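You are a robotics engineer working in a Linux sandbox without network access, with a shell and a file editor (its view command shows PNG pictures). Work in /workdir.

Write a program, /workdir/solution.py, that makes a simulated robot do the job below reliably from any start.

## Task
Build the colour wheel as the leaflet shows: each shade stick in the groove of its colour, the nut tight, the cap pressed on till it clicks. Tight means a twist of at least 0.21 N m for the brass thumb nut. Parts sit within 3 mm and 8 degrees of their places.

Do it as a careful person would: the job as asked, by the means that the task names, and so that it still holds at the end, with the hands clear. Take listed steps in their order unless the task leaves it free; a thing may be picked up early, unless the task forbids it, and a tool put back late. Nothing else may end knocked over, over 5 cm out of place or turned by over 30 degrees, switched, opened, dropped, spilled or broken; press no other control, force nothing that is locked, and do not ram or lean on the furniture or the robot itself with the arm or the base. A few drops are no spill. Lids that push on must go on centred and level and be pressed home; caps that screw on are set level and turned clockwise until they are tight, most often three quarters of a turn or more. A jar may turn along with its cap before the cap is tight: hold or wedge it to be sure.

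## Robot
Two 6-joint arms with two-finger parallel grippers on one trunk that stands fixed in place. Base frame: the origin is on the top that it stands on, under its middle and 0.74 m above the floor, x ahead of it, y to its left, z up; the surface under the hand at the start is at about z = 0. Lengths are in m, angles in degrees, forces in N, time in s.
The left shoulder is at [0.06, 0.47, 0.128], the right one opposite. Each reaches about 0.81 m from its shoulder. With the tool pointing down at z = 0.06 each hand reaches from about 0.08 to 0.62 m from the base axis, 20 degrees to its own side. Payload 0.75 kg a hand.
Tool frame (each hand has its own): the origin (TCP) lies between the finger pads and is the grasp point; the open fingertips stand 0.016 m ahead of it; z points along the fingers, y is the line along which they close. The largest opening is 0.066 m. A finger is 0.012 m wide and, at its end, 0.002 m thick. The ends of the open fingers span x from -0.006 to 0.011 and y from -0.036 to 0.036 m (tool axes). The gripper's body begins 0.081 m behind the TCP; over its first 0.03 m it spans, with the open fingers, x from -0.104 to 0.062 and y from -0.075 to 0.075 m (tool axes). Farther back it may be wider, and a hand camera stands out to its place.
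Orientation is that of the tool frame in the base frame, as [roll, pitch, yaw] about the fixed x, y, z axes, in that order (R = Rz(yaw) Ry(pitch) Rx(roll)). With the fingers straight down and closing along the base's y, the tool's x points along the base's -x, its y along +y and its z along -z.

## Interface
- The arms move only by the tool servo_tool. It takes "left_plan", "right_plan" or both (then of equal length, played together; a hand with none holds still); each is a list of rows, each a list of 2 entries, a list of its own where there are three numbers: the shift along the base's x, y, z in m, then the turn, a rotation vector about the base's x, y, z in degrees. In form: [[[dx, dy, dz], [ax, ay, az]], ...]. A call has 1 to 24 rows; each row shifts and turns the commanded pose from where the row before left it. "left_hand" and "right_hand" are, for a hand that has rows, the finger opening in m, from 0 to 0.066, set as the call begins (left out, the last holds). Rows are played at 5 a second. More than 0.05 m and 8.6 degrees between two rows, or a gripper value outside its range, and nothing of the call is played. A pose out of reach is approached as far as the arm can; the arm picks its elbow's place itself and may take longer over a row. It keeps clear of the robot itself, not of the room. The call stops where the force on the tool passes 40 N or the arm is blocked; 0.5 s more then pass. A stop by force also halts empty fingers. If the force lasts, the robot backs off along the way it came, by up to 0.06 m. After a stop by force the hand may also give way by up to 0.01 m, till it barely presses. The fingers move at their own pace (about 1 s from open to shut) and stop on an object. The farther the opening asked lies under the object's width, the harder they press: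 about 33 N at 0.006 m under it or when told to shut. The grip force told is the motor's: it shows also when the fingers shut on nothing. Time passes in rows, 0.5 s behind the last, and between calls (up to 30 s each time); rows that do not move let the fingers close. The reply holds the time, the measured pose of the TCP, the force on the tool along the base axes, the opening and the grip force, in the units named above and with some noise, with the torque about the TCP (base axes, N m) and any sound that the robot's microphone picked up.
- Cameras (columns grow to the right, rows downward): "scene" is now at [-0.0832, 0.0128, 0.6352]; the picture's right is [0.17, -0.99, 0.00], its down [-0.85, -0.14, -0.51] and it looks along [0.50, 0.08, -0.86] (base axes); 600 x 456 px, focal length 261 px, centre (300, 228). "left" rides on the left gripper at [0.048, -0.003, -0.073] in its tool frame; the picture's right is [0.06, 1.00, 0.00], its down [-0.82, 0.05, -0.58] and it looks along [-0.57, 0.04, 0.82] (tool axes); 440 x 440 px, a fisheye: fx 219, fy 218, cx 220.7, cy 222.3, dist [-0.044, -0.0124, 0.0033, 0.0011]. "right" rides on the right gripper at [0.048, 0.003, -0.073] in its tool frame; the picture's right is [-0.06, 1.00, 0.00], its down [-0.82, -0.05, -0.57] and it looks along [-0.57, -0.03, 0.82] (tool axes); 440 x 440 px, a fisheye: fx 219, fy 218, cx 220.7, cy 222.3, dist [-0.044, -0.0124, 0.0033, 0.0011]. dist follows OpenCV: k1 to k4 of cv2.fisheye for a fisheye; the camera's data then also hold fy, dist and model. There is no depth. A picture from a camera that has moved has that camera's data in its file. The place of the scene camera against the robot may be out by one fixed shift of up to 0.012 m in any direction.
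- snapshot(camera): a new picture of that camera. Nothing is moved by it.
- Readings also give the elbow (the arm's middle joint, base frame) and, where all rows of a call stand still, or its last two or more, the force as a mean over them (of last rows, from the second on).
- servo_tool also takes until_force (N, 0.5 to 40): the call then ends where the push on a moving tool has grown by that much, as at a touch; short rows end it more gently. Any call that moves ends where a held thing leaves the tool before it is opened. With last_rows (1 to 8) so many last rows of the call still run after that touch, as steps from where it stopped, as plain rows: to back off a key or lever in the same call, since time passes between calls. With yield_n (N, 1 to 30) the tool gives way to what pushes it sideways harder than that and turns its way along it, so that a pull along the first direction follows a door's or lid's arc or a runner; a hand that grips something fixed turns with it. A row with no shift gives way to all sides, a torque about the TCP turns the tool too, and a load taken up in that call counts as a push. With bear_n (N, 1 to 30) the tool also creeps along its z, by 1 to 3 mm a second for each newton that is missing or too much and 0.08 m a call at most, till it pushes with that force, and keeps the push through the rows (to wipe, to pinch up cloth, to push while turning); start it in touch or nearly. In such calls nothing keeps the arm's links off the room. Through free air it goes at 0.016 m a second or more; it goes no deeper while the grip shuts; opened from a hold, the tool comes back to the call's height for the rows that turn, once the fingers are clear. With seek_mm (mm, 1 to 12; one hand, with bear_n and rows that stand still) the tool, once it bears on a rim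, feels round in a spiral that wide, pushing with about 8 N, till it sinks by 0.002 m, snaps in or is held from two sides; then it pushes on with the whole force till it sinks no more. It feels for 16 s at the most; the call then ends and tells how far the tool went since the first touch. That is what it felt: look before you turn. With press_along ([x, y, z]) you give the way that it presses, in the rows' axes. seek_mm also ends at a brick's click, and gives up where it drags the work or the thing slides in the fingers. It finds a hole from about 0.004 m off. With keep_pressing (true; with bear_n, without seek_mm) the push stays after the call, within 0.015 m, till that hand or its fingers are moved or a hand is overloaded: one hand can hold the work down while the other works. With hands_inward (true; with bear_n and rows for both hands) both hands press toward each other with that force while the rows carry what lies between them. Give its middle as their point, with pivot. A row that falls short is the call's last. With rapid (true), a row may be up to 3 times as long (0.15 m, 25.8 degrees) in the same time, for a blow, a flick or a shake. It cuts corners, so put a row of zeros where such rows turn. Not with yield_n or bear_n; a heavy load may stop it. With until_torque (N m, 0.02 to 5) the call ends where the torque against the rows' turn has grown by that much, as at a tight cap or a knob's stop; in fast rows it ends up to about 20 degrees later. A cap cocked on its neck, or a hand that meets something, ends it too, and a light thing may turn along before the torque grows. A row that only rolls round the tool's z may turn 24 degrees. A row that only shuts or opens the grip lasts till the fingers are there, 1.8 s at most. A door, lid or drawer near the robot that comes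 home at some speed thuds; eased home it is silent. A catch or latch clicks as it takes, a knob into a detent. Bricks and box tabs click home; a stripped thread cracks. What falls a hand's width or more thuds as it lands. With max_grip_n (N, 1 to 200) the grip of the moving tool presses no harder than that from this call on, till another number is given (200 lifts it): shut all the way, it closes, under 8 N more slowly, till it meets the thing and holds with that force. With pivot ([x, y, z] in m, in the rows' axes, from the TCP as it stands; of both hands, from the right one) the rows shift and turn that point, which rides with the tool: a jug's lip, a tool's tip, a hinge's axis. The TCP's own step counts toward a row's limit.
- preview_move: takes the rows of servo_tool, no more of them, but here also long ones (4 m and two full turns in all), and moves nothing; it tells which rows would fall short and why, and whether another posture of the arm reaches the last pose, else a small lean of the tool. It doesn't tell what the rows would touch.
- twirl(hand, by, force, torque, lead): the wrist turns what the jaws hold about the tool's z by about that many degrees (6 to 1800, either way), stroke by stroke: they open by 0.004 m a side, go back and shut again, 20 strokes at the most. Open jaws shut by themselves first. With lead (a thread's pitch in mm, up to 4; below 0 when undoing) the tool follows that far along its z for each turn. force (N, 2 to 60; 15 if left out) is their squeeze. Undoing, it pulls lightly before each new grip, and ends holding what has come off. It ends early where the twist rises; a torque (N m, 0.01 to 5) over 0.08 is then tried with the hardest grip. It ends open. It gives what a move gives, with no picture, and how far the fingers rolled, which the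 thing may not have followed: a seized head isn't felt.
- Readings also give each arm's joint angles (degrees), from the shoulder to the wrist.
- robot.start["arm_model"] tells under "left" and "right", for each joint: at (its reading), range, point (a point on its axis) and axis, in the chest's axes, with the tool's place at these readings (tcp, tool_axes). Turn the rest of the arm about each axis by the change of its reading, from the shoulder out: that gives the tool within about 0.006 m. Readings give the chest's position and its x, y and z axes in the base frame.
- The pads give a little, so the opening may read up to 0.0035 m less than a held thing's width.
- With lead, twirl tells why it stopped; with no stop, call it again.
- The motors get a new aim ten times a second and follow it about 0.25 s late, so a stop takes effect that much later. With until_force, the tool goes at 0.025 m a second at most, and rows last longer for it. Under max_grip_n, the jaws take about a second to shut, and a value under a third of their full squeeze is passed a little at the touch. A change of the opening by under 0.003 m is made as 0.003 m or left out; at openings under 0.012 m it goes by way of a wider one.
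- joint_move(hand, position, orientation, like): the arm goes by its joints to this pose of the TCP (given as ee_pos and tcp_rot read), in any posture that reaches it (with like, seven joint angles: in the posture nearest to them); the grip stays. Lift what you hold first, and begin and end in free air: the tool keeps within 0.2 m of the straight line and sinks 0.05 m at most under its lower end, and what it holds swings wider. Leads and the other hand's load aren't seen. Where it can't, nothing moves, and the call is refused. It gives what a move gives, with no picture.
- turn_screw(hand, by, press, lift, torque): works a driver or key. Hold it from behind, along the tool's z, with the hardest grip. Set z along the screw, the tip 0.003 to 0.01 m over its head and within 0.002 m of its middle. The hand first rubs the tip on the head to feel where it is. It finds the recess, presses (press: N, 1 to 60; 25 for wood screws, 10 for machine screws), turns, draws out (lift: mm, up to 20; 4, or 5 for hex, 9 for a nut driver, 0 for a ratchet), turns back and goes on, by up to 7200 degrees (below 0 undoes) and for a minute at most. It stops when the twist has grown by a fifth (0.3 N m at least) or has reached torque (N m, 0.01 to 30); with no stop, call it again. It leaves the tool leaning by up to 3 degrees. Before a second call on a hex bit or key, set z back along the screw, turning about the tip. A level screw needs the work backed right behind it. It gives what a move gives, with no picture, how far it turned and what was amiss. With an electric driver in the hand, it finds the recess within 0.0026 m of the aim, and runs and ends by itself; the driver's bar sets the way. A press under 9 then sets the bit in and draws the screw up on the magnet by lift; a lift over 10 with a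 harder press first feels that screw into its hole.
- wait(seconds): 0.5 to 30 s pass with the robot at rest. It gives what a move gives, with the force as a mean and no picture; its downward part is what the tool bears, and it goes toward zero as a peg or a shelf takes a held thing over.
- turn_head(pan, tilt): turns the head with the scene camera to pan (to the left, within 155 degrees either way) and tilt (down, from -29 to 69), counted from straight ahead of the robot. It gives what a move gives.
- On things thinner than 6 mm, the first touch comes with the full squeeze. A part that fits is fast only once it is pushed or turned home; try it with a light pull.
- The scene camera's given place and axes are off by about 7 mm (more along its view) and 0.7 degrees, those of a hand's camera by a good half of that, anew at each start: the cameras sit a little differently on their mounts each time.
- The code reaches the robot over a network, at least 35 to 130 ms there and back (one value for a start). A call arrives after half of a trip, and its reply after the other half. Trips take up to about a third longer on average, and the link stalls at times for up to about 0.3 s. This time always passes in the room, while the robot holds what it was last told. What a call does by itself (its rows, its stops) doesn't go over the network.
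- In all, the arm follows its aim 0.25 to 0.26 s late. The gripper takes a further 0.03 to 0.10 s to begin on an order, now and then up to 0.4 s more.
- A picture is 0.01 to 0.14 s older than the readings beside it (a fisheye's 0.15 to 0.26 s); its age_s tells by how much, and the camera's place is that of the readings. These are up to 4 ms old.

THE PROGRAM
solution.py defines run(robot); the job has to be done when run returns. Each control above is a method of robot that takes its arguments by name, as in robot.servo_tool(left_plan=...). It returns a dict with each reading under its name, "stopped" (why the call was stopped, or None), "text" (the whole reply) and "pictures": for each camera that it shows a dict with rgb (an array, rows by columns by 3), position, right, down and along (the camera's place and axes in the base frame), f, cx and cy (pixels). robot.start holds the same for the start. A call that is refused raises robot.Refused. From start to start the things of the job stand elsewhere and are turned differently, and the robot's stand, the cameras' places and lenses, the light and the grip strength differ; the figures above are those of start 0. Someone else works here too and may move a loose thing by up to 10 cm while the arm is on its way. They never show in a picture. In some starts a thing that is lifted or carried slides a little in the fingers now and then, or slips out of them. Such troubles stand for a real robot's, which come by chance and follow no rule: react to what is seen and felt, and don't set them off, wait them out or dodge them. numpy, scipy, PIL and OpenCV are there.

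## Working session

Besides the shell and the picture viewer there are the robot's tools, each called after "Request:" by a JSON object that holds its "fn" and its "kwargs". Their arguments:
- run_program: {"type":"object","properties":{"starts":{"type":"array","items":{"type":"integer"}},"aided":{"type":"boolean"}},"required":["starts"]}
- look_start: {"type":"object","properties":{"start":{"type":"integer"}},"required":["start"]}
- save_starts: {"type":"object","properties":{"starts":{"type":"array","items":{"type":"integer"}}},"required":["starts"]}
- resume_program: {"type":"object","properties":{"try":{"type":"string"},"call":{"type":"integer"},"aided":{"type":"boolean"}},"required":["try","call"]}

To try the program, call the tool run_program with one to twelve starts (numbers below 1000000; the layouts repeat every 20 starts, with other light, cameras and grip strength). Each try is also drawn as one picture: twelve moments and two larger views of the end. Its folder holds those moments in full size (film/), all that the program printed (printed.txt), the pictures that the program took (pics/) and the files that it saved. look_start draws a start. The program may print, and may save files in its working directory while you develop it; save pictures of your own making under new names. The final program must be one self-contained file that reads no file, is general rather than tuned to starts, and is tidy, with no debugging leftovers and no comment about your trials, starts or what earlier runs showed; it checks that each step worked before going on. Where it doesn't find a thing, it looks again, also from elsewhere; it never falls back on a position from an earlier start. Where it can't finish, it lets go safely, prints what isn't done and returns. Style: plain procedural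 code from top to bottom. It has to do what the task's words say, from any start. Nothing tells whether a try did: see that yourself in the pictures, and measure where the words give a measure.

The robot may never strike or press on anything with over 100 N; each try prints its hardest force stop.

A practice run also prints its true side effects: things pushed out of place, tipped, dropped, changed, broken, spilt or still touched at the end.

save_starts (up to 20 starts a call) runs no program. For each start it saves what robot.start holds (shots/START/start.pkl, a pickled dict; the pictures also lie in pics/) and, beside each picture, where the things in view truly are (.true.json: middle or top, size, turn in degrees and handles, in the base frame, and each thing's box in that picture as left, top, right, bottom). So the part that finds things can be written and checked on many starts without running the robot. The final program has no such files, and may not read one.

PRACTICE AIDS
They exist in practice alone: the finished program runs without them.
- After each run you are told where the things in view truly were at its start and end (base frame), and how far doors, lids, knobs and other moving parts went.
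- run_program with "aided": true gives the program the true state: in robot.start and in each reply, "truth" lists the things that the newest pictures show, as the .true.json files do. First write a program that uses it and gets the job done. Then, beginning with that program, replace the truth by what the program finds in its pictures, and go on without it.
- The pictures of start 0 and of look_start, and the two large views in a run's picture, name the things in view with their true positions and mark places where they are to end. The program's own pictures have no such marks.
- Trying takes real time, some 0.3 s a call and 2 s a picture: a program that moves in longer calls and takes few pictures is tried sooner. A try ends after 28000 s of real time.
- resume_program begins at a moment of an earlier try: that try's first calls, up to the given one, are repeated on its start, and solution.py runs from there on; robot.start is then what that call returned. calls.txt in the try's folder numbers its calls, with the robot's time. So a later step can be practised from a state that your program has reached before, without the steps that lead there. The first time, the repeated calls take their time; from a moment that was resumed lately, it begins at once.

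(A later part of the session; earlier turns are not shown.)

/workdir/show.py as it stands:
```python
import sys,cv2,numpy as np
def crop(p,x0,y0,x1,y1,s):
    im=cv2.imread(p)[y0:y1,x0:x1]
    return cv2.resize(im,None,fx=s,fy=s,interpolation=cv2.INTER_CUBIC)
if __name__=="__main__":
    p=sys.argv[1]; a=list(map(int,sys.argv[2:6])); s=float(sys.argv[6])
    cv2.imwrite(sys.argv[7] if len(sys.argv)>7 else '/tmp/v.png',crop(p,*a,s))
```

```bash
cd /workdir && cat src/a_geom.py src/b_arm.py src/dbg.py
```

```text
"""Builds the colour wheel: twelve shade sticks, cover, sleeve, washer, nut and cap."""
import cv2
import numpy as np
from scipy.ndimage import map_coordinates
from scipy.optimize import least_squares
from scipy.spatial import cKDTree
from scipy.spatial.transform import Rotation

HANDS = ("left", "right")
UP = np.array([0.0, 0.0, 1.0])
DEG = np.pi / 180


class Trouble(Exception):
    """A step that cannot be finished."""


# ---------------------------------------------------------------- geometry

def unit(v):
    v = np.asarray(v, float)
    return v / (np.linalg.norm(v, axis=-1, keepdims=True) + 1e-12)


def rotation(vector):
    return cv2.Rodrigues(np.asarray(vector, float))[0]


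def turn_z(angle):
    return rotation([0, 0, angle])


def frame(axes=None, origin=(0, 0, 0)):
    pose = np.eye(4)
    if axes is not None:
        pose[:3, :3] = axes
    pose[:3, 3] = origin
    return pose


def inverse(pose):
    return frame(pose[:3, :3].T, -pose[:3, :3].T @ pose[:3, 3])


def apply(pose, points):
    return np.asarray(points, float) @ pose[:3, :3].T + pose[:3, 3]


def nudge(v):
    """The pose of a small shift v[:3] and turn v[3:]."""
    return frame(rotation(v[3:]), v[:3])


def shifted(pose, shift):
    return frame(pose[:3, :3], pose[:3, 3] + shift)


def gap(to, start):
    """Shift and rotation vector, in base axes, that lead from one pose to another."""
    turn = to[:3, :3] @ start[:3, :3].T
    sine = 0.5 * np.array([turn[2, 1] - turn[1, 2], turn[0, 2] - turn[2, 0], turn[1, 0] - turn[0, 1]])
    size, cosine = np.linalg.norm(sine), 0.5 * (np.trace(turn) - 1)
    if cosine < -0.9:
        return np.r_[to[:3, 3] - start[:3, 3], Rotation.from_matrix(turn).as_rotvec()]
    return np.r_[to[:3, 3] - start[:3, 3], sine * (np.arctan2(size, cosine) / size if size > 1e-12 else 1)]


def wrap(angle):
    return (angle + np.pi) % (2 * np.pi) - np.pi


def bearing(v):
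    return np.arctan2(v[1], v[0])


def level(angle):
    return np.array([np.cos(angle), np.sin(angle), 0.0])


def ring(radius, height, count):
    angles = np.arange(count) * 2 * np.pi / count
    return np.c_[radius * np.cos(angles), radius * np.sin(angles), np.full(count, height)]


def tool_axes(heading, lean=0.0):
    """Fingers down, the camera looking towards heading; lean tips the fingers that way too."""
    return turn_z(heading) @ rotation([0, -lean, 0]) @ np.diag([-1.0, 1.0, -1.0])


# ---------------------------------------------------------------- arms

JOINTS = [0, 1, 3, 4, 5, 6]
JOINT_LOW = np.array([-170, -95, 25, -100, 14, -172]) * DEG
JOINT_HIGH = np.array([170, 66, 150, 100, 121, 172]) * DEG
ARMS = {}
WORLD = {}


def set_up(robot):
    """Notes each arm's geometry; joint offsets and camera mounts are calibrated later."""
    start = robot.start
    WORLD.clear()
    WORLD.update(robot=robot, reply=start, views=[], places={}, built=[], rails=[], heard=[], shift=np.zeros(3),
                 attempt=0, dice=np.random.RandomState(0))
    chest = frame(np.array(start["chest axes"]).T, start["chest position"])
    for hand in HANDS:
        model = start["arm_model"][hand]
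        tcp = chest @ frame(Rotation.from_matrix(np.array(model["tool_axes"]).T).as_matrix(), model["tcp"])
        mount = inverse(tcp) @ camera_pose(start["pictures"][hand])
        ARMS[hand] = arm = dict(
            axes=unit(np.array(model["axis"])[JOINTS] @ chest[:3, :3].T),
            points=apply(chest, np.array(model["point"])[JOINTS]),
            zero=np.array(model["at"])[JOINTS] * DEG, tcp=tcp, aim=tcp.copy(),
            told_mount=mount, mount=mount.copy(), offsets=np.zeros(6), sag=np.zeros(6), drag=np.zeros(6), load=None, held=np.eye(4))
        arm["q"] = arm["zero"].copy()
        arm["shoulder"] = arm["points"][1]


def forward(hand, q):
    """Pose of the TCP at joint angles q, and its Jacobian."""
    arm = ARMS[hand]
    turn, shift = np.eye(3), np.zeros(3)
    axes, points = np.empty((6, 3)), np.empty((6, 3))
    for j in range(6):
        axes[j], points[j] = turn @ arm["axes"][j], turn @ arm["points"][j] + shift
        turn = turn @ rotation(arm["axes"][j] * (q[j] - arm["zero"][j]))
        shift = points[j] - turn @ arm["points"][j]
    pose = frame(turn, shift) @ arm["tcp"]
    return pose, np.vstack([np.cross(axes, pose[:3, 3] - points).T, axes.T])


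def solve(hand, pose, seed):
    """Joint angles near seed that give the pose, or None."""
    q = np.array(seed, float)
    for _ in range(25):
        here, jacobian = forward(hand, q)
        error = gap(pose, here)
        if np.abs(error).max() < 1e-6:
            return q
        step = np.linalg.solve(jacobian.T @ jacobian + 1e-7 * np.eye(6), jacobian.T @ error)
        q += step / max(1, np.abs(step).max() / 0.5)
    return None


def posture(hand, pose, margin=0.0):
    """Motor angles that truly bring the TCP to the pose, elbow up, or None if out of range."""
    arm = ARMS[hand]
    wrist = pose[:3, 3] - 0.2 * pose[:3, 2] - arm["shoulder"]
    if np.linalg.norm(wrist) > 0.602:
        return None
    side = arm["axes"][0, 2]
    seed = np.array([side * bearing(wrist), 0.3, 1.3, 0, 1.3, side * wrap(bearing(wrist) - bearing(pose[:3, 1]) + np.pi / 2)])
    q = solve(hand, pose, seed)
    if q is None:
        return None
    q = wrap(q - arm["offsets"])
    return q if np.all(q > JOINT_LOW + margin) and np.all(q < JOINT_HIGH - margin) else None


def hand_pose(hand):
    arm = ARMS[hand]
    return forward(hand, arm["q"] + arm["offsets"])[0]


def lag(hand, q, way):
    """How far each joint trails its aim, through weight and friction, when it runs this way."""
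    reach = 0.306 * np.sin(q[1] + 0.197) + 0.3 * np.sin(q[1] + q[2])
    middle = np.array([0, 0.15 - 3.2 * reach, -0.4, 0, 0, 0])
    friction = np.array([0.15, 0.28 + 2.0 * reach, 0.53, 0.16, 0.27, 0.22])
    return (middle + friction * way) * DEG + ARMS[hand]["sag"] + ARMS[hand]["drag"] * way


def note(reply):
    """Takes in the readings of a reply."""
    WORLD["reply"] = reply
    WORLD["heard"] += [line for line in reply["text"].split("\n") if line.startswith("heard")]
    for hand in HANDS:
        arm = ARMS[hand]
        told = np.array(reply[hand + "_joint angles"])[JOINTS] * DEG
        axes = Rotation.from_euler("xyz", reply[hand + "_tcp_rot"], degrees=True).as_matrix()
        q = solve(hand, frame(axes, reply[hand + "_ee_pos"]), told)
        arm["q"] = told if q is None or np.abs(q - told).max() > DEG else q
    return reply


def reading(hand, name):
    return np.array(WORLD["reply"][hand + "_" + name])


def play(hand, aims, opening=None, rest=0, **options):
    """Sends the aim through these poses; returns the last reply. A stop that was not asked for is trouble."""
    arm = ARMS[hand]
    rows, last = [], arm["aim"]
    for aim in aims:
        step = gap(aim, last)
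        parts = int(max(np.linalg.norm(step[:3]) / 0.049, np.linalg.norm(step[3:]) / (8.5 * DEG))) + 1
        rows += [[(step[:3] / parts).tolist(), (step[3:] / parts / DEG).tolist()]] * parts
        last = aim
    rows += [[[0, 0, 0], [0, 0, 0]]] * rest
    if opening is not None:
        options[hand + "_hand"] = float(opening)
    arm["aim"] = last
    for first in range(0, len(rows), 24):
        reply = note(WORLD["robot"].servo_tool(**{hand + "_plan": rows[first:first + 24]}, **options))
        options.pop(hand + "_hand", None)
        if reply["stopped"] or "out of reach" in reply["text"]:
            arm["aim"] = forward(hand, arm["q"])[0]
            if not {"until_force", "until_torque", "bear_n"} & set(options):
                raise Trouble((reply["stopped"] or "the %s arm fell short" % hand).split(";")[0])
            break
    return reply


def line(hand, q, goal, pace=0.03, bow=0.0):
    """Motor angles along the way from posture q to a pose; bow bends the way to its left."""
    offsets = ARMS[hand]["offsets"]
    start = forward(hand, q + offsets)[0]
    way = gap(goal, start)
    end = solve(hand, goal, q + offsets) if np.linalg.norm(way[3:]) < 20 * DEG and np.linalg.norm(way[:3]) < 0.05 else None
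    end = posture(hand, goal) if end is None else end - offsets
    if end is None or np.any(end < JOINT_LOW - [0, 0, 8 * DEG, 0, 0, 0] - 2 * DEG) or np.any(end > JOINT_HIGH + 2 * DEG):
        raise Trouble("a pose is out of the %s arm's reach" % hand)
    swing = max(np.linalg.norm(way[3:]), abs(end[5] - q[5] - end[0] + q[0]), np.abs(end - q).max() / 1.5)
    count = int(max((np.linalg.norm(way[:3]) + 2 * abs(bow)) / pace, swing / (8 * DEG))) + 1
    path = []
    for share in np.arange(1, count) / count:
        between = q + share * (end - q) + offsets
        place = start[:3, 3] + share * way[:3] + 4 * share * (1 - share) * bow * unit(np.cross(UP, way[:3]))
        exact = solve(hand, frame(forward(hand, between)[0][:3, :3], place), between)
        path.append((between if exact is None or exact[2] < 20 * DEG else exact) - offsets)
    return path + [end]


def running(q, before):
    """The way that each joint runs between two postures, 0 for one that stands."""
    return np.sign(q - before) * (np.abs(q - before) > 0.04 * DEG)


def follow(hand, path, **options):
    """Runs through these motor angles, taking up the slack first and leading each joint by its friction."""
    path = [ARMS[hand]["q"]] + path
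    ways = [running(q, before) for before, q in zip(path, path[1:])]
    return play(hand, [forward(hand, q + lag(hand, q, way))[0] for q, way in zip(path, ways[:1] + ways)], **options)


def move(hand, goal, pace=0.03, **options):
    """Moves the TCP along a straight line to a true pose."""
    return follow(hand, line(hand, ARMS[hand]["q"], goal, pace), rest=2, **options)


def aim_at(hand, q):
    """Gives the arm these joint angles as its aim, whatever it was told before."""
    arm, aim = ARMS[hand], forward(hand, q)[0]
    try:
        reply = note(WORLD["robot"].joint_move(hand=hand, position=aim[:3, 3].tolist(), like=(np.insert(q, 2, 0) / DEG).tolist(),
                                               orientation=Rotation.from_matrix(aim[:3, :3]).as_euler("xyz", degrees=True).tolist()))
    except WORLD["robot"].Refused:
        reply = play(hand, [aim], rest=1)
    arm["aim"] = forward(hand, arm["q"])[0] if reply["stopped"] else aim
    if reply["stopped"]:
        raise Trouble(reply["stopped"].split(";")[0])


def relax(hand):
    """Lets the arm stand where it is without pushing or pulling."""
    aim_at(hand, ARMS[hand]["q"] + lag(hand, ARMS[hand]["q"], 0))


def step(hand, goal):
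    """A short and exact move by the joints; its miss corrects the model of their sag and friction."""
    arm = ARMS[hand]
    q = line(hand, arm["q"], goal)[-1]
    way = running(q, arm["q"])
    aim_at(hand, q + lag(hand, q, way))
    note(WORLD["robot"].wait(seconds=0.5))
    if np.linalg.norm(gap(goal, hand_pose(hand))[:3]) < 0.005:
        miss = 0.12 * np.clip(q - arm["q"], -0.5 * DEG, 0.5 * DEG)
        arm.update(sag=arm["sag"] + miss * np.abs(way), drag=arm["drag"] + miss * way)


def settle(hand, goal, sideways=0.0006):
    """Comes down to the goal from just above it, again and again until the load stands on the spot."""
    held = ARMS[hand]["held"]
    for attempt in range(7):
        if attempt:
            step(hand, shifted(goal, UP * 0.005))
        step(hand, goal)
        error = gap(goal @ held, hand_pose(hand) @ held)
        if np.hypot(*error[:2]) < sideways * (1 + 0.12 * attempt) and abs(error[2]) < 0.0015:
            return


def lower(hand, goal):
    """Steps down to the goal, and a little further if the arm stops short of it."""
    step(hand, goal)
    short = hand_pose(hand)[2, 3] - goal[2, 3]
    if short > 0.0015:
        step(hand, shifted(goal, -UP * min(short / 2, 0.002)))


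def set_fingers(hand, opening, **options):
    play(hand, [], opening, rest=2, **options)
    return float(reading(hand, "gripper_width"))

# ---------------------------------------------------------------- debugging
import pickle, time, traceback
np.set_printoptions(precision=2, suppress=True, linewidth=220)
LOG = []; TRACE = []
def mm(T): return (T[:3, 3] * 1e3).round(1)
def eul(T): return Rotation.from_matrix(T[:3, :3]).as_euler("xyz", True).round(1)
def ps(T): return "None" if T is None else "%s %s" % (mm(T), eul(T))
def tr(*a): TRACE.append("[%.0f] " % WORLD["reply"]["time"] + " ".join(map(str, a)))
def say(*a): tr(*a); print(TRACE[-1])
def er(h, goal):
    e = gap(goal, hand_pose(h)); return "err %s %s F %s" % ((e[:3] * 1e3).round(1), (e[3:] / DEG).round(1), reading(h, "force"))
def extra(r):
    return [l for l in r["text"].split("\n") if not l.startswith(("left_", "right_", "chest", "head pan", "time:", "stops so far", "left joints allow", "right joints allow"))]
def snap(): return pickle.dumps(({k: v for k, v in WORLD.items() if k not in ("robot", "reply")}, ARMS))
def restore(robot, blob):
    w, a = pickle.loads(blob); WORLD.clear(); WORLD.update(heard=[], shift=w.get("scene shift"), attempt=0, dice=np.random.RandomState(0)); WORLD.update(w, robot=robot, reply=robot.start); ARMS.update(a)
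def wrap_fn(name, after):
    f = globals()[name]
    def g(*a, **k):
        r = f(*a, **k); after(r, *a, **k); return r
    globals()[name] = g
CALLS = [0]
def _looked(p, camera):
    CALLS[0] += 1
    if 0: tr("   camgap", (gap(camera_pose(p) @ inverse(ARMS[camera]["told_mount"]), forward(camera, p["q"])[0]) * np.repeat([1e3, 1 / DEG], 3)).round(1))
    LOG.append(dict(pic={k: v for k, v in p.items() if k != "image"}, camera=camera, time=WORLD["reply"]["time"], state=snap(), call=CALLS[0])); tr("look", len(LOG) - 1, camera, "call", CALLS[0])
def _noted(r, _):
    CALLS[0] += 1
    if extra(r) or r["stopped"]: tr("   !", r["stopped"], extra(r))
wrap_fn("look", _looked); wrap_fn("note", _noted)
STEPS = []; _step = step
def step(h, g):
    q0 = ARMS[h]["q"].copy(); goal = line(h, q0, g)[-1]; r = _step(h, g); tr("   step", er(h, g))
    STEPS.append((h, q0, goal, solve(h, ARMS[h]["aim"], goal), ARMS[h]["q"].copy())); return r
wrap_fn("travel", lambda r, h, g, *a: tr("  travel", h, ps(g), er(h, g)))
wrap_fn("set_fingers", lambda r, h, o, **k: tr("   fingers", o, r, reading(h, "grip_force")))
wrap_fn("see_stick", lambda r, p, c, T, reach: tr("   see", c, None if r is None else ps(inverse(T) @ r), "at", ps(r)))
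wrap_fn("measure_wheel", lambda r, p, *a: tr("   wheel", ps(inverse(WORLD["wheel"]) @ p["pose"] @ r[0]), r[2]))
wrap_fn("look_at_load", lambda r, h, *a: tr("   held", ps(ARMS[h]["held"]), "in seat", ps(inverse(WORLD["wheel"] @ seat(ARMS[h]["load"])) @ hand_pose(h) @ ARMS[h]["held"])))
wrap_fn("plan", lambda r, c, *a: tr("PLAN", c, round(r[0], 1), round(r[1], 1), r[2], ps(r[3])))
_see = see
def see(p, n, T, reach, loose=False):
    r = _see(p, n, T, reach, loose)
    if n in SHAPES: tr("   see", n, None if r is None else ps(inverse(T) @ r), "at", ps(r), "share %.2f" % SHARE[0])
    return r
SHARE = [0]
wrap_fn("see_round", lambda r, *a: SHARE.__setitem__(0, r[1]))
wrap_fn("see_round_anyhow", lambda r, p, n, T: tr("   anyhow", n, ps(r[0]), round(r[1], 2), shows_paint(p, r[0], n)))
wrap_fn("calibrate", lambda r: tr("   calib cost %.1f" % r.cost, ps(WORLD["wheel"])))
_route = route
def route(*a):
    try: return _route(*a)
    except Trouble:
        pickle.dump((snap(), a), open("route.pkl", "wb")); raise
def save():
    pickle.dump(dict(log=LOG, state=snap(), steps=STEPS), open("log.pkl", "wb")); open("trace.txt", "w").write("\n".join(TRACE) + "\n")
def truths(*words):
    r = WORLD["robot"].snapshot(camera="scene"); CALLS[0] += 1
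    for t in r.get("truth") or []:
        if any(w in t["name"] for w in words): say("   T", t["name"], t.get("centre"), t.get("foot_top_z"), "yaw", t.get("yaw"), "tilt", t.get("tilt"))
def mark(tag):
    pickle.dump(snap(), open("mark_%s.pkl" % tag, "wb")); say("MARK", tag, "call", CALLS[0])
def resume(robot, run, tag, call):
    import glob
    restore(robot, pickle.load(open(glob.glob("/workdir/runs/%s/mark_%s.pkl" % (run, tag))[0], "rb"))); CALLS[0] = call
    note(robot.wait(seconds=0.5))
def nut_view(hand, z):
    p = look(hand); wheel = look_at_wheel(p); T, sh = see_round(p, "nut", wheel @ frame(None, UP * z), 14, 0.006, 0.005)
    say("  nut", mm(inverse(wheel) @ T), round(sh, 2), "wheel", ps(wheel)); return wheel, (inverse(wheel) @ T)[2, 3]

wrap_fn("misplacement", lambda r, p, n: tr("   misplaced", n, r * [1e3, 1e3, 1 / DEG, 1 / DEG]))
wrap_fn("bear_down", lambda r, h, f, g: tr("   bear", f, reading(h, "force"), "depth %.0f" % (1e3 * (forward(h, ARMS[h]["q"] + lag(h, ARMS[h]["q"], 0))[0] - ARMS[h]["aim"])[2, 3])))
wrap_fn("twist", lambda r, h: tr("     torque %.3f q5 %.1f" % (r, ARMS[h]["q"][5] / DEG), reading(h, "gripper_width"), reading(h, "force")))
wrap_fn("play", lambda r, h, *a, **k: "until_torque" in k and twist(h))
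wrap_fn("twist_home", lambda r, h: tr("   twist %.3f" % r))
wrap_fn("build", lambda r, n, *a: (tr("BUILT", n, "call", CALLS[0]), pickle.dump(snap(), open("mark_%s.pkl" % n, "wb"))))
wrap_fn("get_ready", lambda r: (tr("READY call", CALLS[0], ps(WORLD["wheel"]), len(WORLD["places"])), pickle.dump(snap(), open("mark_ready.pkl", "wb"))))
wrap_fn("inspect", lambda r, n, g: tr("  INSPECT", n, ps(g), r))
_print = print
def print(*a):
    if not (a and a[0] is (TRACE or [0])[-1]): tr("PRINT", *a)
    _print("[%.0f]" % WORLD["reply"]["time"], *a)
_run = run
def run(robot):
    try: _run(robot)
    except Exception: traceback.print_exc()
    tr("END"); save()
def resume_look(robot, run, index):
    e = pickle.load(open("/workdir/runs/%s/log.pkl" % run, "rb"))["log"][index]
    restore(robot, e["state"]); CALLS[0] = e["call"]; note(robot.wait(seconds=0.5))
def hand_truths(hand, *words):
    r = WORLD["robot"].snapshot(camera=hand); CALLS[0] += 1
    say("   T", [(t["name"], t.get("centre"), t.get("yaw"), t.get("tilt")) for t in r.get("truth") or [] if any(w in t["name"] for w in words)])
```

```bash
cd /workdir && cat src/g_way.py src/h_plan.py
```

```text
# ---------------------------------------------------------------- keeping clear

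PARTS = list(COLOURS) + list(SHAPES)
MAT_HALF = np.array([0.14, 0.3])
PARK = {"left": frame(tool_axes(0), [0.24, 0.34, 0.23]), "right": frame(tool_axes(0), [0.24, -0.34, 0.23])}


def title(name):
    return name + " stick" * (name in COLOURS)


def seat(name):
    """Where a part belongs, in the wheel's frame."""
    if name in COLOURS:
        return frame(groove_axes(name)) @ frame(None, [PIN_CIRCLE, 0, STICK_THICK])
    if name == "cap":
        return frame(None, UP * (POST_HEIGHT - 0.0085))
    below = list(SHAPES)[:list(SHAPES).index(name)]
    return frame(None, UP * (STICK_THICK + sum(map(height_of, below))))


def floor_at(point, around=0.0):
    """The height of the mat or the table under a point, or the greater one around it."""
    return MAT_TOP if np.all(np.abs(apply(inverse(WORLD["mat"]), point)[:2]) < MAT_HALF + around) else 0.0


def outline(name):
    """Points on a part's surface, in its own frame."""
    if name in COLOURS:
        return np.array([[x, y, 0] for x in np.linspace(STICK_BACK, NAIL_END - 0.003, 11) for y in (-0.006, 0.006)] + [[NAIL_END, 0, 0]])
    rims = np.array(SHAPES[name])
    return np.vstack([ring(r, z, 6 + int(r * 600)) for r, z in np.vstack([rims, (rims[1:] + rims[:-1]) / 2])])


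def lowest(name, pose):
    return min(apply(pose, outline(name))[:, 2].min(), pose[2, 3])


def resting(name, pose, floor):
    """The pose moved up or down until the part's lowest point is at this height."""
    return shifted(pose, UP * (floor - lowest(name, pose)))


def obstacles(but=None, coming=()):
    """Points on everything that a hand must not touch: wheel, parts in place or coming, loose parts, racks, trunk and leaflet."""
    wheel = [ring(r, 0.003, int(r * 560)) for r in np.arange(0.082, 0.02, -0.012)] + [ring(0.065, -0.03, 30)]
    wheel += [ring(0.0035, z, 4) for z in np.arange(POST_HEIGHT, 0, -0.008)]
    wheel += [apply(seat(name), outline(name)) for name in WORLD["built"] + list(coming) if name != but]
    trunk = [ring(0.045 if z < 0.1 else 0.034, z, 24) for z in np.arange(0.01, 0.35, 0.012)]
    leaflet = [[MAT_HALF[0] + 0.027 + 0.45 * z, y, z] for z in np.arange(0, 0.29, 0.018) for y in np.arange(-0.27, 0.28, 0.018)]
    parts = [apply(pose, outline(name)) for name, pose in WORLD["places"].items() if name != but]
    return np.vstack([apply(WORLD["wheel"], np.vstack(wheel)), apply(WORLD["mat"], leaflet)] + trunk + parts + WORLD["rails"])


def hand_boxes(opening):
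    """Boxes round the gripper's body, its two cameras and its fingers, in the tool frame."""
    boxes = [[[-0.039, -0.076, -0.22], [0.032, 0.076, -0.078]], [[0.03, -0.011, -0.096], [0.062, 0.011, -0.074]],
             [[-0.12, -0.025, -0.145], [-0.06, 0.025, -0.095]], [[-0.06, -0.015, -0.16], [-0.039, 0.015, -0.11]]]
    lengths = (0, 0.009, 0.02, 0.032, 0.044, 0.06, 0.094)
    for near, far in zip(lengths, lengths[1:]):
        back, front, thick = max(-0.003 - 0.35 * far, -0.028), min(0.008 + 0.27 * far, 0.032), 0.002 + 0.23 * far if far <= 0.06 else 0.04
        boxes += [[[back, inner, 0.016 - far], [front, inner + thick, 0.016 - near]] for inner in (opening / 2, -opening / 2 - thick)]
    return np.array(boxes)


def clearance(pose, boxes, points):
    """Least distance from the boxes of a hand at this pose to the points."""
    local = apply(inverse(pose), points)
    local = local[np.all((local > boxes[:, 0].min(0) - 0.03) & (local < boxes[:, 1].max(0) + 0.03), 1)][:, None]
    outside = np.maximum(np.maximum(boxes[:, 0] - local, local - boxes[:, 1]), 0)
    return np.sqrt((outside ** 2).sum(2).min(initial=0.03 ** 2))


def raised(hand, pose, height):
    """The pose lifted to a height, and drawn away from the trunk and towards the shoulder as far as need be."""
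    lifted = shifted(pose, UP * max(0, height - pose[2, 3]))
    camera = apply(lifted, [-0.09, 0, -0.12]) * [1, 1, 0]
    if height > pose[2, 3]:
        lifted = shifted(lifted, unit(camera) * np.clip(0.1 - np.linalg.norm(camera), 0, 0.02))
    inward = unit((ARMS[hand]["shoulder"] - pose[:3, 3]) * [1, 1, 0])
    for pull in np.arange(0, 0.09, 0.005):
        if posture(hand, shifted(lifted, pull * inward)) is not None:
            return shifted(lifted, pull * inward)
    return pose


def ways(hand, goal):
    """Ways to a pose, each as legs up, across and down: the low and straight ones first, then those that turn in the open,
    and at last those that begin by drawing away from the wheel."""
    q, start = ARMS[hand]["q"], hand_pose(hand)
    near = np.linalg.norm(gap(goal, start) * np.repeat([1, 0.1], 3)) < 0.05
    side = np.sign(ARMS[hand]["shoulder"][1])
    choices = [(0, 0, None)] * int(near) + [(height, bow, None) for height in (0.075, 0.105, 0.14, 0.175, 0.21, 0.24)
                                            for bow in ((0,) if near else (0, 0.05, -0.05, 0.11, -0.11))]
    choices += [(0.21, 0, [x, side * y, 0.21]) for y in (0.15, 0.05, 0.25) for x in (0.2, 0.27, 0.13)]
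    for away in (0, 0.04):
        foot = shifted(start, away * unit((start - WORLD["wheel"])[:3, 3] * [1, 1, 0]))
        for height, bow, place in choices:
            try:
                up = line(hand, q, foot, 0.01) if away else []
                up += line(hand, ([q] + up)[-1], raised(hand, foot, height)) if height > start[2, 3] + 0.003 else []
                across = []
                for stop in ([frame(end[:3, :3], place) for end in (start, goal)] if place else []) + [raised(hand, goal, height)]:
                    across += line(hand, ([q] + up + across)[-1], stop, bow=bow)
                yield up, across, line(hand, across[-1], goal, 0.02) if height > goal[2, 3] else []
            except Trouble:
                continue


def load_clearance(name, pose, points):
    """Least distance from a part at this pose, taken as a box or a cylinder, to the points."""
    local, body = apply(inverse(pose), points), outline(name)
    if name in SHAPES:
        local = np.c_[np.hypot(local[:, 0], local[:, 1]), np.zeros(len(local)), local[:, 2]]
    return clearance(np.eye(4), np.array([[body.min(0), body.max(0)]]), local)


def route(hand, goal, opening):
    """The legs of the first clear way to a pose, or else of the clearest."""
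    arm, points, boxes = ARMS[hand], obstacles(), hand_boxes(opening)

    def room(pose):
        return min(clearance(pose, boxes, points), load_clearance(arm["load"], pose @ arm["held"], points) if arm["load"] else 1)

    def margin(q):
        pose = forward(hand, q + arm["offsets"])[0]
        return (room(pose) + 0.001) / min([0.018] + [0.001 + spare + 0.15 * np.linalg.norm(pose[:3, 3] - end) for end, spare in ends])

    ends = [(pose[:3, 3], 0.8 * room(pose)) for pose in (hand_pose(hand), goal)]
    best = (0.45, None)
    for legs in ways(hand, goal):
        path = np.array(sum(legs, [arm["q"]]))
        least = min(map(margin, np.vstack([path[1:], (path[1:] + path[:-1]) / 2])))
        if least >= 1:
            return legs
        best = max(best, (least, legs), key=lambda way: way[0])
    if best[1] is None:
        raise Trouble("the %s hand finds no clear way" % hand)
    return best[1]


def park(hand):
    if np.linalg.norm(gap(PARK[hand], hand_pose(hand)) * np.repeat([1, 0.1], 3)) > 0.02:
        travel(hand, PARK[hand])


def travel(hand, goal, opening=None):
    """Takes the hand and its load to a pose; the other hand makes room first."""
    if goal is not PARK[hand]:
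        park(HANDS[1 - HANDS.index(hand)])
    legs = [leg for leg in route(hand, goal, max(opening or 0, reading(hand, "gripper_width"))) if leg]
    for leg in legs:
        follow(hand, leg, opening=opening if leg is legs[0] else None, rest=2 * (leg is legs[-1]))


# ---------------------------------------------------------------- choosing grips

WIDTHS = {"cover": 0.028, "sleeve": 0.022, "washer": 0.022, "nut": 0.029, "cap": 0.0173, **{colour: 0.0124 for colour in COLOURS}}
OPENINGS = {name: width + (0.011 if name == "washer" else 0.015) for name, width in WIDTHS.items()}
# Where a round part is gripped: the height on its axis, and how far the fingertips reach past that point.
GRIP_POINTS = {"cover": (0.016, 0.007), "sleeve": (0.018, 0.008), "washer": (0.001, 0.004), "nut": (0.0095, 0.007), "cap": (0.007, 0.0048)}
TIP = np.array([0.003, 0, 0.016])
NAIL = np.array([0.062, 0, 0])


def doubt():
    """A chance cost that grows with each failed attempt, so that the next one goes about it differently."""
    return WORLD["attempt"] * WORLD["dice"].rand()


def strain(hand, pose, name, points, rise=0.02):
    """How awkward a pose is for the hand, by reach and by room; infinite where it will not do."""
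    postures = [posture(hand, shifted(pose, UP * z), 2 * DEG) for z in (rise, 0)]
    if postures[0] is None or postures[1] is None:
        return np.inf
    boxes = hand_boxes(OPENINGS[name])
    room, above = (clearance(shifted(pose, UP * z), boxes, points) for z in (0, 0.015))
    corners = apply(pose, np.where(pose[2, :3] > 0, boxes[:4, 0], boxes[:4, 1]))
    if room < 0.002 or any(corner[2] < floor_at(corner, 0.06) + 0.006 for corner in corners):
        return np.inf
    return max(0, 42 - postures[0][2] / DEG) / 6 + max(0, 0.005 - room) * 400 + max(0, 0.012 - above) * 300


def round_grip(name, heading, lean):
    """The tool's pose in the frame of a round part."""
    height, reach = GRIP_POINTS[name]
    axes = tool_axes(heading, lean)
    return frame(axes, UP * height - axes @ [0.002, 0, TIP[2] - reach])


def grips(name, pose):
    """Ways to take a part that lies at this pose: their cost and the tool's pose in the part's frame."""
    floor = floor_at(pose[:3, 3])
    if name in COLOURS:
        flat = pose[2, 3] < floor + 0.006
        for cost, lean in ((0, 0), (2, 6)) if flat else ((0, 7), (1, 12), (2, 0)):
            axes = tool_axes(0, lean * DEG)
            yield cost, frame(axes, NAIL - UP * (0.002 if flat else 0.0065) - axes @ TIP)
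        return
    upright = pose[2, 2] > np.cos(12 * DEG)
    headings = np.arange(0, 360, 15) * DEG if upright else bearing(pose[2]) + np.array([0, np.pi])
    for lean in (0, 10, -10, 20, -20, 30) if upright else range(-80, 81, 5):
        for heading in headings:
            grip = round_grip(name, heading, lean * DEG)
            slant = np.arccos(-(pose @ grip)[2, 2]) / DEG
            tips = apply(pose @ grip, TIP + [[0.005, 0, 0], [-0.005, 0, 0]])[:, 2].min()
            across = abs((pose @ grip)[:3, 1] @ WORLD["mat"][:3, 0]) if name == "washer" and pose[2, 3] > floor + 0.004 else 0
            if slant < 56 and across < 0.55:
                yield (lean / 20) ** 2 + (slant / 30) ** 2 + 3 * across, shifted(grip, pose[2, :3] * max(0, floor - 0.0005 - tips))


def holds(name, grip):
    """Ways to hold a part over its place: their cost and its pose in the wheel's frame as it goes over the pin or post."""
    if name in COLOURS:
        return [((pitch - 2) / 4 + (roll / 5) ** 2, seat(name) @ frame(rotation([0, -pitch * DEG, 0]) @ rotation([roll * DEG, 0, 0])))
                for pitch in (2, 7) for roll in (0, 5, -5, 10, -10, 14, -14)]
    # A cap that is held askew is hard to measure and to press.
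    cost = 30 * (1 + grip[2, 2]) * (name == "cap")
    return [(cost, frame(turn_z(turn * DEG), UP * (POST_HEIGHT - 0.006))) for turn in range(0, 360, 30)]


def viewpoint(hand, name, above):
    """A pose over the post, moved aside until neither the fingers nor the load hide the wheel."""
    ahead, sight = unit(np.cross(above[:3, 1], UP)), above[:3, :3] @ [-0.4, 0, 1]
    to_wheel = (WORLD["wheel"] - above @ ARMS[hand]["mount"])[:3, 3]
    aside = max((to_wheel - sight * to_wheel[2] / sight[2]) @ ahead, 0.06 * (name == "cover"))
    return raised(hand, shifted(above, ahead * aside), 0)


def placing(hand, name, grip, points):
    """The easiest way to hold a part over its place with this grip: cost and pose in the wheel's frame."""
    ways = [(np.inf, None)]
    for cost, hold in holds(name, grip):
        goal = WORLD["wheel"] @ hold @ grip
        cost += strain(hand, goal, name, points)
        if name in SHAPES and cost < np.inf:
            cost += 0.2 * abs(posture(hand, goal)[5]) + strain(hand, shifted(goal, UP * (seat(name)[2, 3] - hold[2, 3] + 0.004)), name, points)
            cost += 0.2 * strain(hand, viewpoint(hand, name, shifted(goal, UP * 0.02)), name, points, 0)
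        ways.append((cost + doubt(), hold))
    return min(ways, key=lambda way: way[0])


def takings(name, pose, points):
    """For each hand and lean the easiest way to take a part: cost, hand and grip, the best first."""
    best = {}
    for hand in HANDS:
        for cost, grip in grips(name, pose):
            cost += strain(hand, pose @ grip, name, points)
            if cost < np.inf:
                cost += 0.2 * abs(posture(hand, pose @ grip)[5]) * (name in SHAPES) + doubt()
                key = (hand, round(grip[2, 0], 2))
                best[key] = min(best.get(key, (np.inf,)), (cost, hand, grip), key=lambda way: way[0])
    return sorted(best.values(), key=lambda way: way[0])


def plan(name, pose, coming=()):
    """The easiest way for one hand to bring a part to its place: whole cost, cost of placing it, hand and grip."""
    points, best = obstacles(name, coming), (np.inf, np.inf, None, None)
    for cost, hand, grip in takings(name, pose, points):
        if cost < best[0]:
            more = placing(hand, name, grip, points)[0]
            best = min(best, (cost + more, more, hand, grip), key=lambda way: way[0])
    return best


def free_spots(name):
    """Poses on the mat or the table, clear of everything, where a part could be set down; those between the arms first."""
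    points = obstacles(name)
    tree, spots = cKDTree(points[points[:, 2] < 0.08, :2]), []
    offset = frame(None, UP * STICK_THICK - NAIL) if name in COLOURS else np.eye(4)
    for x in np.arange(0.1, 0.42, 0.015):
        for y in np.arange(-0.18, 0.181, 0.02):
            for heading in np.arange(0, 360, 30 if name in COLOURS else 360) * DEG:
                pose = frame(turn_z(heading), [x, y, 0]) @ offset
                body = apply(pose, outline(name))
                floors = {floor_at(corner + spare) for corner in body[::len(body) // 3] for spare in ring(0.022, 0, 4)}
                room = tree.query(body[:, :2])[0].min()
                if len(floors) == 1 and room > 0.018:
                    spots.append((np.hypot(x - 0.16, y) - 3 * min(room, 0.04), shifted(pose, UP * floors.pop())))
    return [spot for _, spot in sorted(spots, key=lambda entry: entry[0])]


def nearer_hand(name):
    place = apply(WORLD["wheel"] @ seat(name), NAIL * (name in COLOURS))
    return min(HANDS, key=lambda hand: np.linalg.norm(place - ARMS[hand]["shoulder"]))


def plan_relay(hand, name, grip, tilts=(0, 12, 24)):
    """Where to set a part down with this grip so that it is easily brought to its place: whole cost and pose.
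    A round part may be let go at a tilt that eases the hand's lean; from a slight one it rights itself."""
    points, ways, spots = obstacles(name), [], free_spots(name)
    upright = np.cross(grip[:3, 2], -UP)
    for tilt in tilts if name in SHAPES else (0,):
        attitude = rotation(unit(upright) * min(tilt * DEG, np.arccos(-np.clip(grip[2, 2], -1, 1))))
        for spot in spots:
            for turn in (0,) if name in COLOURS else np.arange(0, 360, 45) * DEG:
                pose = resting(name, spot @ frame(turn_z(turn) @ attitude), spot[2, 3])
                at = shifted(pose @ grip, UP * 0.002)
                cost = strain(hand, at, name, points, 0.06) + 400 * max(0, 0.015 - clearance(at, hand_boxes(0.05), points))
                if cost < 4:
                    whole, last, taker, _ = plan(name, spot)
                    ways.append((cost + whole + tilt / 12, pose))
                    if taker == nearer_hand(name) and cost + whole - last < 1:
                        return ways[-1]
                    break
            if len(ways) > (150 if name in COLOURS else 8):
                break
        if ways:
            break
    return min(ways, key=lambda way: way[0], default=(np.inf, None))
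```

```bash
cd /workdir && cat src/i_find.py; cat src/x7.py dev/off.py dev/show.py; for s in 112 113 115 116 117 118 119 123 125; do echo $s $(grep -c "snap" runs/041_start$s/trace.txt); done
```

```text
# ---------------------------------------------------------------- finding things on the table

TABLE = np.array([0.28, 0.0, 0.0])
TABLE_HALF = (0.3, 0.48)
RACK_TOP = 0.02


def spot_mat(picture):
    """The pose of the grey mat's middle."""
    cell = 0.003
    flat, points = plan_view(picture, frame(None, TABLE + UP * 0.004), 0.4, 0.54, cell)
    grey = tint(flat)[..., 1]
    grey = np.clip(grey, *np.percentile(grey, [35, 80]))
    x, y = np.meshgrid(np.arange(-66, 67) * cell, np.arange(-114, 115) * cell, indexing="ij")
    best = (-np.inf, None)
    for yaw in np.arange(-12, 12.1, 1.0) * DEG:
        depth = np.minimum(MAT_HALF[0] - np.abs(x * np.cos(yaw) + y * np.sin(yaw)), MAT_HALF[1] - np.abs(y * np.cos(yaw) - x * np.sin(yaw)))
        border = np.clip(depth / cell, -1, 1) * (np.abs(depth) < 0.016)
        scores = cv2.filter2D(grey - grey.mean(), -1, (border - border.mean()).astype(np.float32))
        if scores.max() > best[0]:
            best = (scores.max(), frame(turn_z(yaw), points.reshape(-1, 3)[scores.argmax()] * [1, 1, 0]))
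    return best[1]


def off_limits(points):
    """Which points lie where the leaflet, the basket or the robot's feet are."""
    local = apply(inverse(WORLD["mat"]), points)
    barred = (local[..., 0] > MAT_HALF[0] + 0.035) | ((local[..., 0] > 0.05) & (local[..., 1] < -MAT_HALF[1] - 0.04))
    for foot, radius in [(ARMS[hand]["shoulder"], 0.15) for hand in HANDS] + [(np.zeros(3), 0.05)]:
        barred |= np.linalg.norm((points - foot)[..., :2], axis=-1) < radius
    return barred


def unexplained(picture, points):
    """Which points are well in view, not hidden by the wheel and not off limits."""
    eye, wheel = picture["pose"][:3, 3], WORLD["wheel"][:3, 3]
    sight = eye + (points - eye) * ((eye[2] - wheel[2]) / (eye[2] - points[..., 2:]))
    covered = (np.linalg.norm(sight - wheel, axis=-1) < 0.085) & (points[..., 2] < wheel[2] - 0.01)
    steep = np.linalg.norm((points - eye)[..., :2], axis=-1) < 1.5 * eye[2]
    return in_view(picture, pixels(picture, points)) & steep & ~covered & ~off_limits(points)


def other_parts(name):
    """The known poses of all parts but this one, loose or in place."""
    poses = dict(WORLD["places"], **{other: WORLD["wheel"] @ seat(other) for other in WORLD["built"]})
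    return {other: pose for other, pose in poses.items() if other != name}


def masked(picture, name, points, margin, depth):
    """Which points the camera sees within a margin of another known part that lies at most this deep below them."""
    eye = picture["pose"][:3, 3]
    others = np.vstack([apply(pose, outline(other)) for other, pose in other_parts(name).items()] + [eye + UP])
    others = others[others[:, 2] > points[..., 2].min() - depth]
    apart = cKDTree(unit(others - eye)).query(unit(points - eye), distance_upper_bound=0.15)[0]
    return apart * np.linalg.norm(points - eye, axis=-1) < margin


def peaks(scores, count, apart):
    """Indices of the highest scores that lie some cells apart."""
    scores, found = scores.copy(), []
    for _ in range(count):
        row, column = np.unravel_index(scores.argmax(), scores.shape)
        found.append((row, column))
        scores[max(0, row - apart):row + apart + 1, max(0, column - apart):column + apart + 1] = -1
    return found


def spot_sticks(picture, colours, height, headings):
    """For each colour the likeliest poses of a stick at this height, with their scores."""
    cell, half = 0.002, 24
    flat, points = plan_view(picture, frame(None, TABLE + UP * height), *TABLE_HALF, cell)
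    flat, allowed = tone(flat), unexplained(picture, points)
    fine = np.arange(-2 * half - 0.5, 2 * half + 1) * cell / 2
    x, y = np.meshgrid(fine, fine, indexing="ij")
    scores = np.empty((len(colours), len(headings)) + flat.shape[:2], np.float32)
    for k, heading in enumerate(headings):
        along, across = x * np.cos(heading) + y * np.sin(heading), y * np.cos(heading) - x * np.sin(heading)
        window = ((np.abs(along) < 0.046) & (np.abs(across) < 0.013))[::2, ::2].astype(np.float32)
        window /= window.sum()
        variance = (cv2.filter2D(flat ** 2, -1, window) - cv2.filter2D(flat, -1, window) ** 2).sum(2)
        for c, colour in enumerate(colours):
            paint = cv2.resize(stick_paint(colour, along + 0.033, across).astype(np.float32), window.shape, interpolation=cv2.INTER_AREA)
            paint = tone(cv2.GaussianBlur(paint, (0, 0), 1.0))
            paint -= np.tensordot(window, paint, 2)
            power = (window[..., None] * paint ** 2).sum()
            product = sum(cv2.filter2D(flat[..., i], -1, window * paint[..., i]) for i in range(3))
            scores[c, k] = product / np.sqrt(power * (np.maximum(variance, 0) + 0.15 * power)) * allowed
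    return {colour: [(scores[c, :, i, j].max(), frame(turn_z(headings[scores[c, :, i, j].argmax()]), points[i, j]) @ frame(None, [-0.033, 0, 0]))
                     for i, j in peaks(scores[c].max(0), 6, 10)] for c, colour in enumerate(colours)}


def ring_mean(image, inner, outer, cell):
    """The mean of a plan view over a ring round each cell."""
    steps = np.arange(-int(outer / cell) - 1, int(outer / cell) + 2) * cell
    radius = np.hypot(*np.meshgrid(steps, steps))
    weights = np.clip((outer - radius) / cell + 0.5, 0, 1) * np.clip((radius - inner) / cell + 0.5 + (inner == 0), 0, 1)
    return cv2.filter2D(image, -1, (weights / weights.sum()).astype(np.float32))


def spot_round(picture, name):
    """The likeliest places of a round part, with their scores, leaving out the places of the other parts."""
    cell = 0.0015
    height = {"cover": 0.006, "sleeve": 0.025, "washer": 0.008, "nut": 0.013, "cap": 0.011}[name]
    flat, points = plan_view(picture, frame(None, TABLE + UP * (height + 0.005)), *TABLE_HALF, cell)
    allowed = unexplained(picture, points)
    on_mat = np.all(np.abs(apply(inverse(WORLD["mat"]), points)[..., :2]) < MAT_HALF - 0.02, 2)
    if (allowed & on_mat).any():
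        flat = flat * (np.array([140, 144, 150], np.float32) / np.median(flat[allowed & on_mat] + 1, 0))
    hue, light = tint(flat), np.log(flat.sum(2) + 40)
    if name == "cover":
        dark = np.clip((np.median(light) - light - 0.4) / 0.5, 0, 1) * (np.linalg.norm(hue[..., :2], axis=2) < 0.17)
        scores = ring_mean(dark, 0, 0.04, cell) - 1.5 * ring_mean(dark, 0.049, 0.058, cell)
    elif name == "nut":
        yellow = np.clip(-hue[..., 1] - 1.5 * np.maximum(0, np.abs(hue[..., 0] - 0.09) - 0.07), 0, 0.4)
        face = ring_mean(light, 0.007, 0.012, cell)
        glint = np.clip(face - ring_mean(light, 0.019, 0.025, cell) - 0.1, 0, 0.3) * (face - ring_mean(light, 0, 0.003, cell) > 0.15)
        scores = 6 * (ring_mean(yellow, 0.005, 0.013, cell) - ring_mean(yellow, 0.019, 0.025, cell)) + 5 * glint
        scores += 1.5 * np.minimum(face - ring_mean(light, 0, 0.003, cell), 0.4)
        scores *= np.clip(ring_mean(yellow, 0.005, 0.013, cell) / 0.08, 0, 1)
    elif name == "washer":
        inside, outside = ring_mean(light, 0.005, 0.01, cell), ring_mean(light, 0.014, 0.019, cell)
        rough = np.sqrt(np.maximum(ring_mean(light ** 2, 0.005, 0.01, cell) - inside ** 2, 0))
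        rough += np.sqrt(np.maximum(ring_mean(light ** 2, 0.014, 0.019, cell) - outside ** 2, 0))
        scores = np.abs(inside - outside) / (rough + 0.1) * np.clip(2 - 20 * np.linalg.norm(ring_mean(hue, 0.005, 0.01, cell)[..., :2], axis=2), 0, 1)
    else:
        pink = np.clip((hue[..., 0] - 0.1) / 0.15, 0, 1) * np.clip((0.5 * hue[..., 0] + hue[..., 1] + 0.03) / 0.08, 0, 1) * (hue[..., 1] < 0.15)
        pink = pink.astype(np.float32)
        scores = ring_mean(pink, 0, 0.016, cell) if name == "sleeve" else ring_mean(pink, 0, 0.007, cell) - 2 * ring_mean(pink, 0.015, 0.021, cell)
    scores = scores * (allowed & ~masked(picture, name, points, 0.01, 0.03)) * (np.where(on_mat, 1, 0.4) if name == "washer" else 1)
    return [(scores[cell], frame(None, np.r_[points[cell][:2], floor_at(points[cell])])) for cell in peaks(scores, 4, 15)]
def run(robot):
    try:
        t = round(robot.start["time"])
        key = min(RESUMES, key=lambda k: abs(k - t))
        resume(robot, *RESUMES[key])
        for name in PARTS:
            if name == "cover" and name not in WORLD["built"]: check_sticks()
            if name not in WORLD["built"]: build(name)
        for hand in HANDS:
            free_hand(hand); park(hand)
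    except Exception:
        traceback.print_exc()
    tr("END"); save()
RESUMES = {1004: ("036_start46", "nut", 734), 775: ("031_start50", "washer", 575), 628: ("031_start46", "cover", 486), 529: ("031_start41", "white", 432)}
import sys; sys.path.insert(0,'/workdir')
from dev.ld import *
from dev.lib import *
import json, time
class R: pass
def truth(s):
    tr=json.load(open(f'/workdir/shots/{s}/pics/000_scene.true.json')); return tr['things'] if isinstance(tr,dict) else tr
def begin(s, places=True):
    r=R(); r.start=pickle.load(open(f'/workdir/shots/{s}/start.pkl','rb')); set_up(r); P={}
    for t in truth(s):
        w=t['name'].split()
        if w[-1]=='stick': P[w[0]]=frame(turn_z(t['yaw']*DEG),np.r_[t['centre'][:2],0.02])@frame(None,[-0.033,0,0]); yaw=t['yaw'] if w[0]=='red' else locals().get('yaw')
        elif w[-1] in SHAPES: P[w[-1]]=frame(None,np.r_[t['centre'][:2],t['foot_top_z'][0]])
        elif w[-1]=='stand': WORLD['wheel']=frame(turn_z((t['yaw']+90)*DEG),np.r_[t['centre'][:2],0.0475])
    WORLD['mat']=frame(turn_z((yaw-90)*DEG),np.r_[np.mean([P[c][:2,3] for c in COLOURS],0),0])
    if places: WORLD['places']=P
    p=dict(r.start['pictures']['scene']); p['pose']=camera_pose(p); p['image']=p['rgb'].astype(np.float32)
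    return p,P
def at(D,i):
    w,a=pickle.loads(D['log'][i]['state']); WORLD.clear(); WORLD.update(attempt=0, dice=np.random.RandomState(0)); WORLD.update(w); ARMS.update(a); return D['log'][i]['pic']
def draw(im,p,pts,s=1,col=(0,0,255)):
    for u,v in pixels(p,pts): cv2.circle(im,(int(round(((u+.5)*s-.5)*16)),int(round(((v+.5)*s-.5)*16))),10,col,-1,cv2.LINE_AA,4)
import sys
from off import *
D=load(sys.argv[1]); s=float(sys.argv[2]); box=list(map(int,sys.argv[3].split(','))); idx=list(map(int,sys.argv[4:]))
ims=[]
for i in idx:
    p=D['log'][i]['pic']; ims.append(bgr(p['image'][box[1]:box[3],box[0]:box[2]],s,'%d %.0f'%(i,D['log'][i]['time'])))
n=max(1,min(len(ims),1400//ims[0].shape[1])); ims+=[ims[0]*0]*(-len(ims)%n)
cv2.imwrite('/tmp/o.png',np.vstack([np.hstack(ims[k:k+n]) for k in range(0,len(ims),n)]))
112 1
113 1
115 1
116 1
117 0
118 1
119 1
123 1
125 1
```

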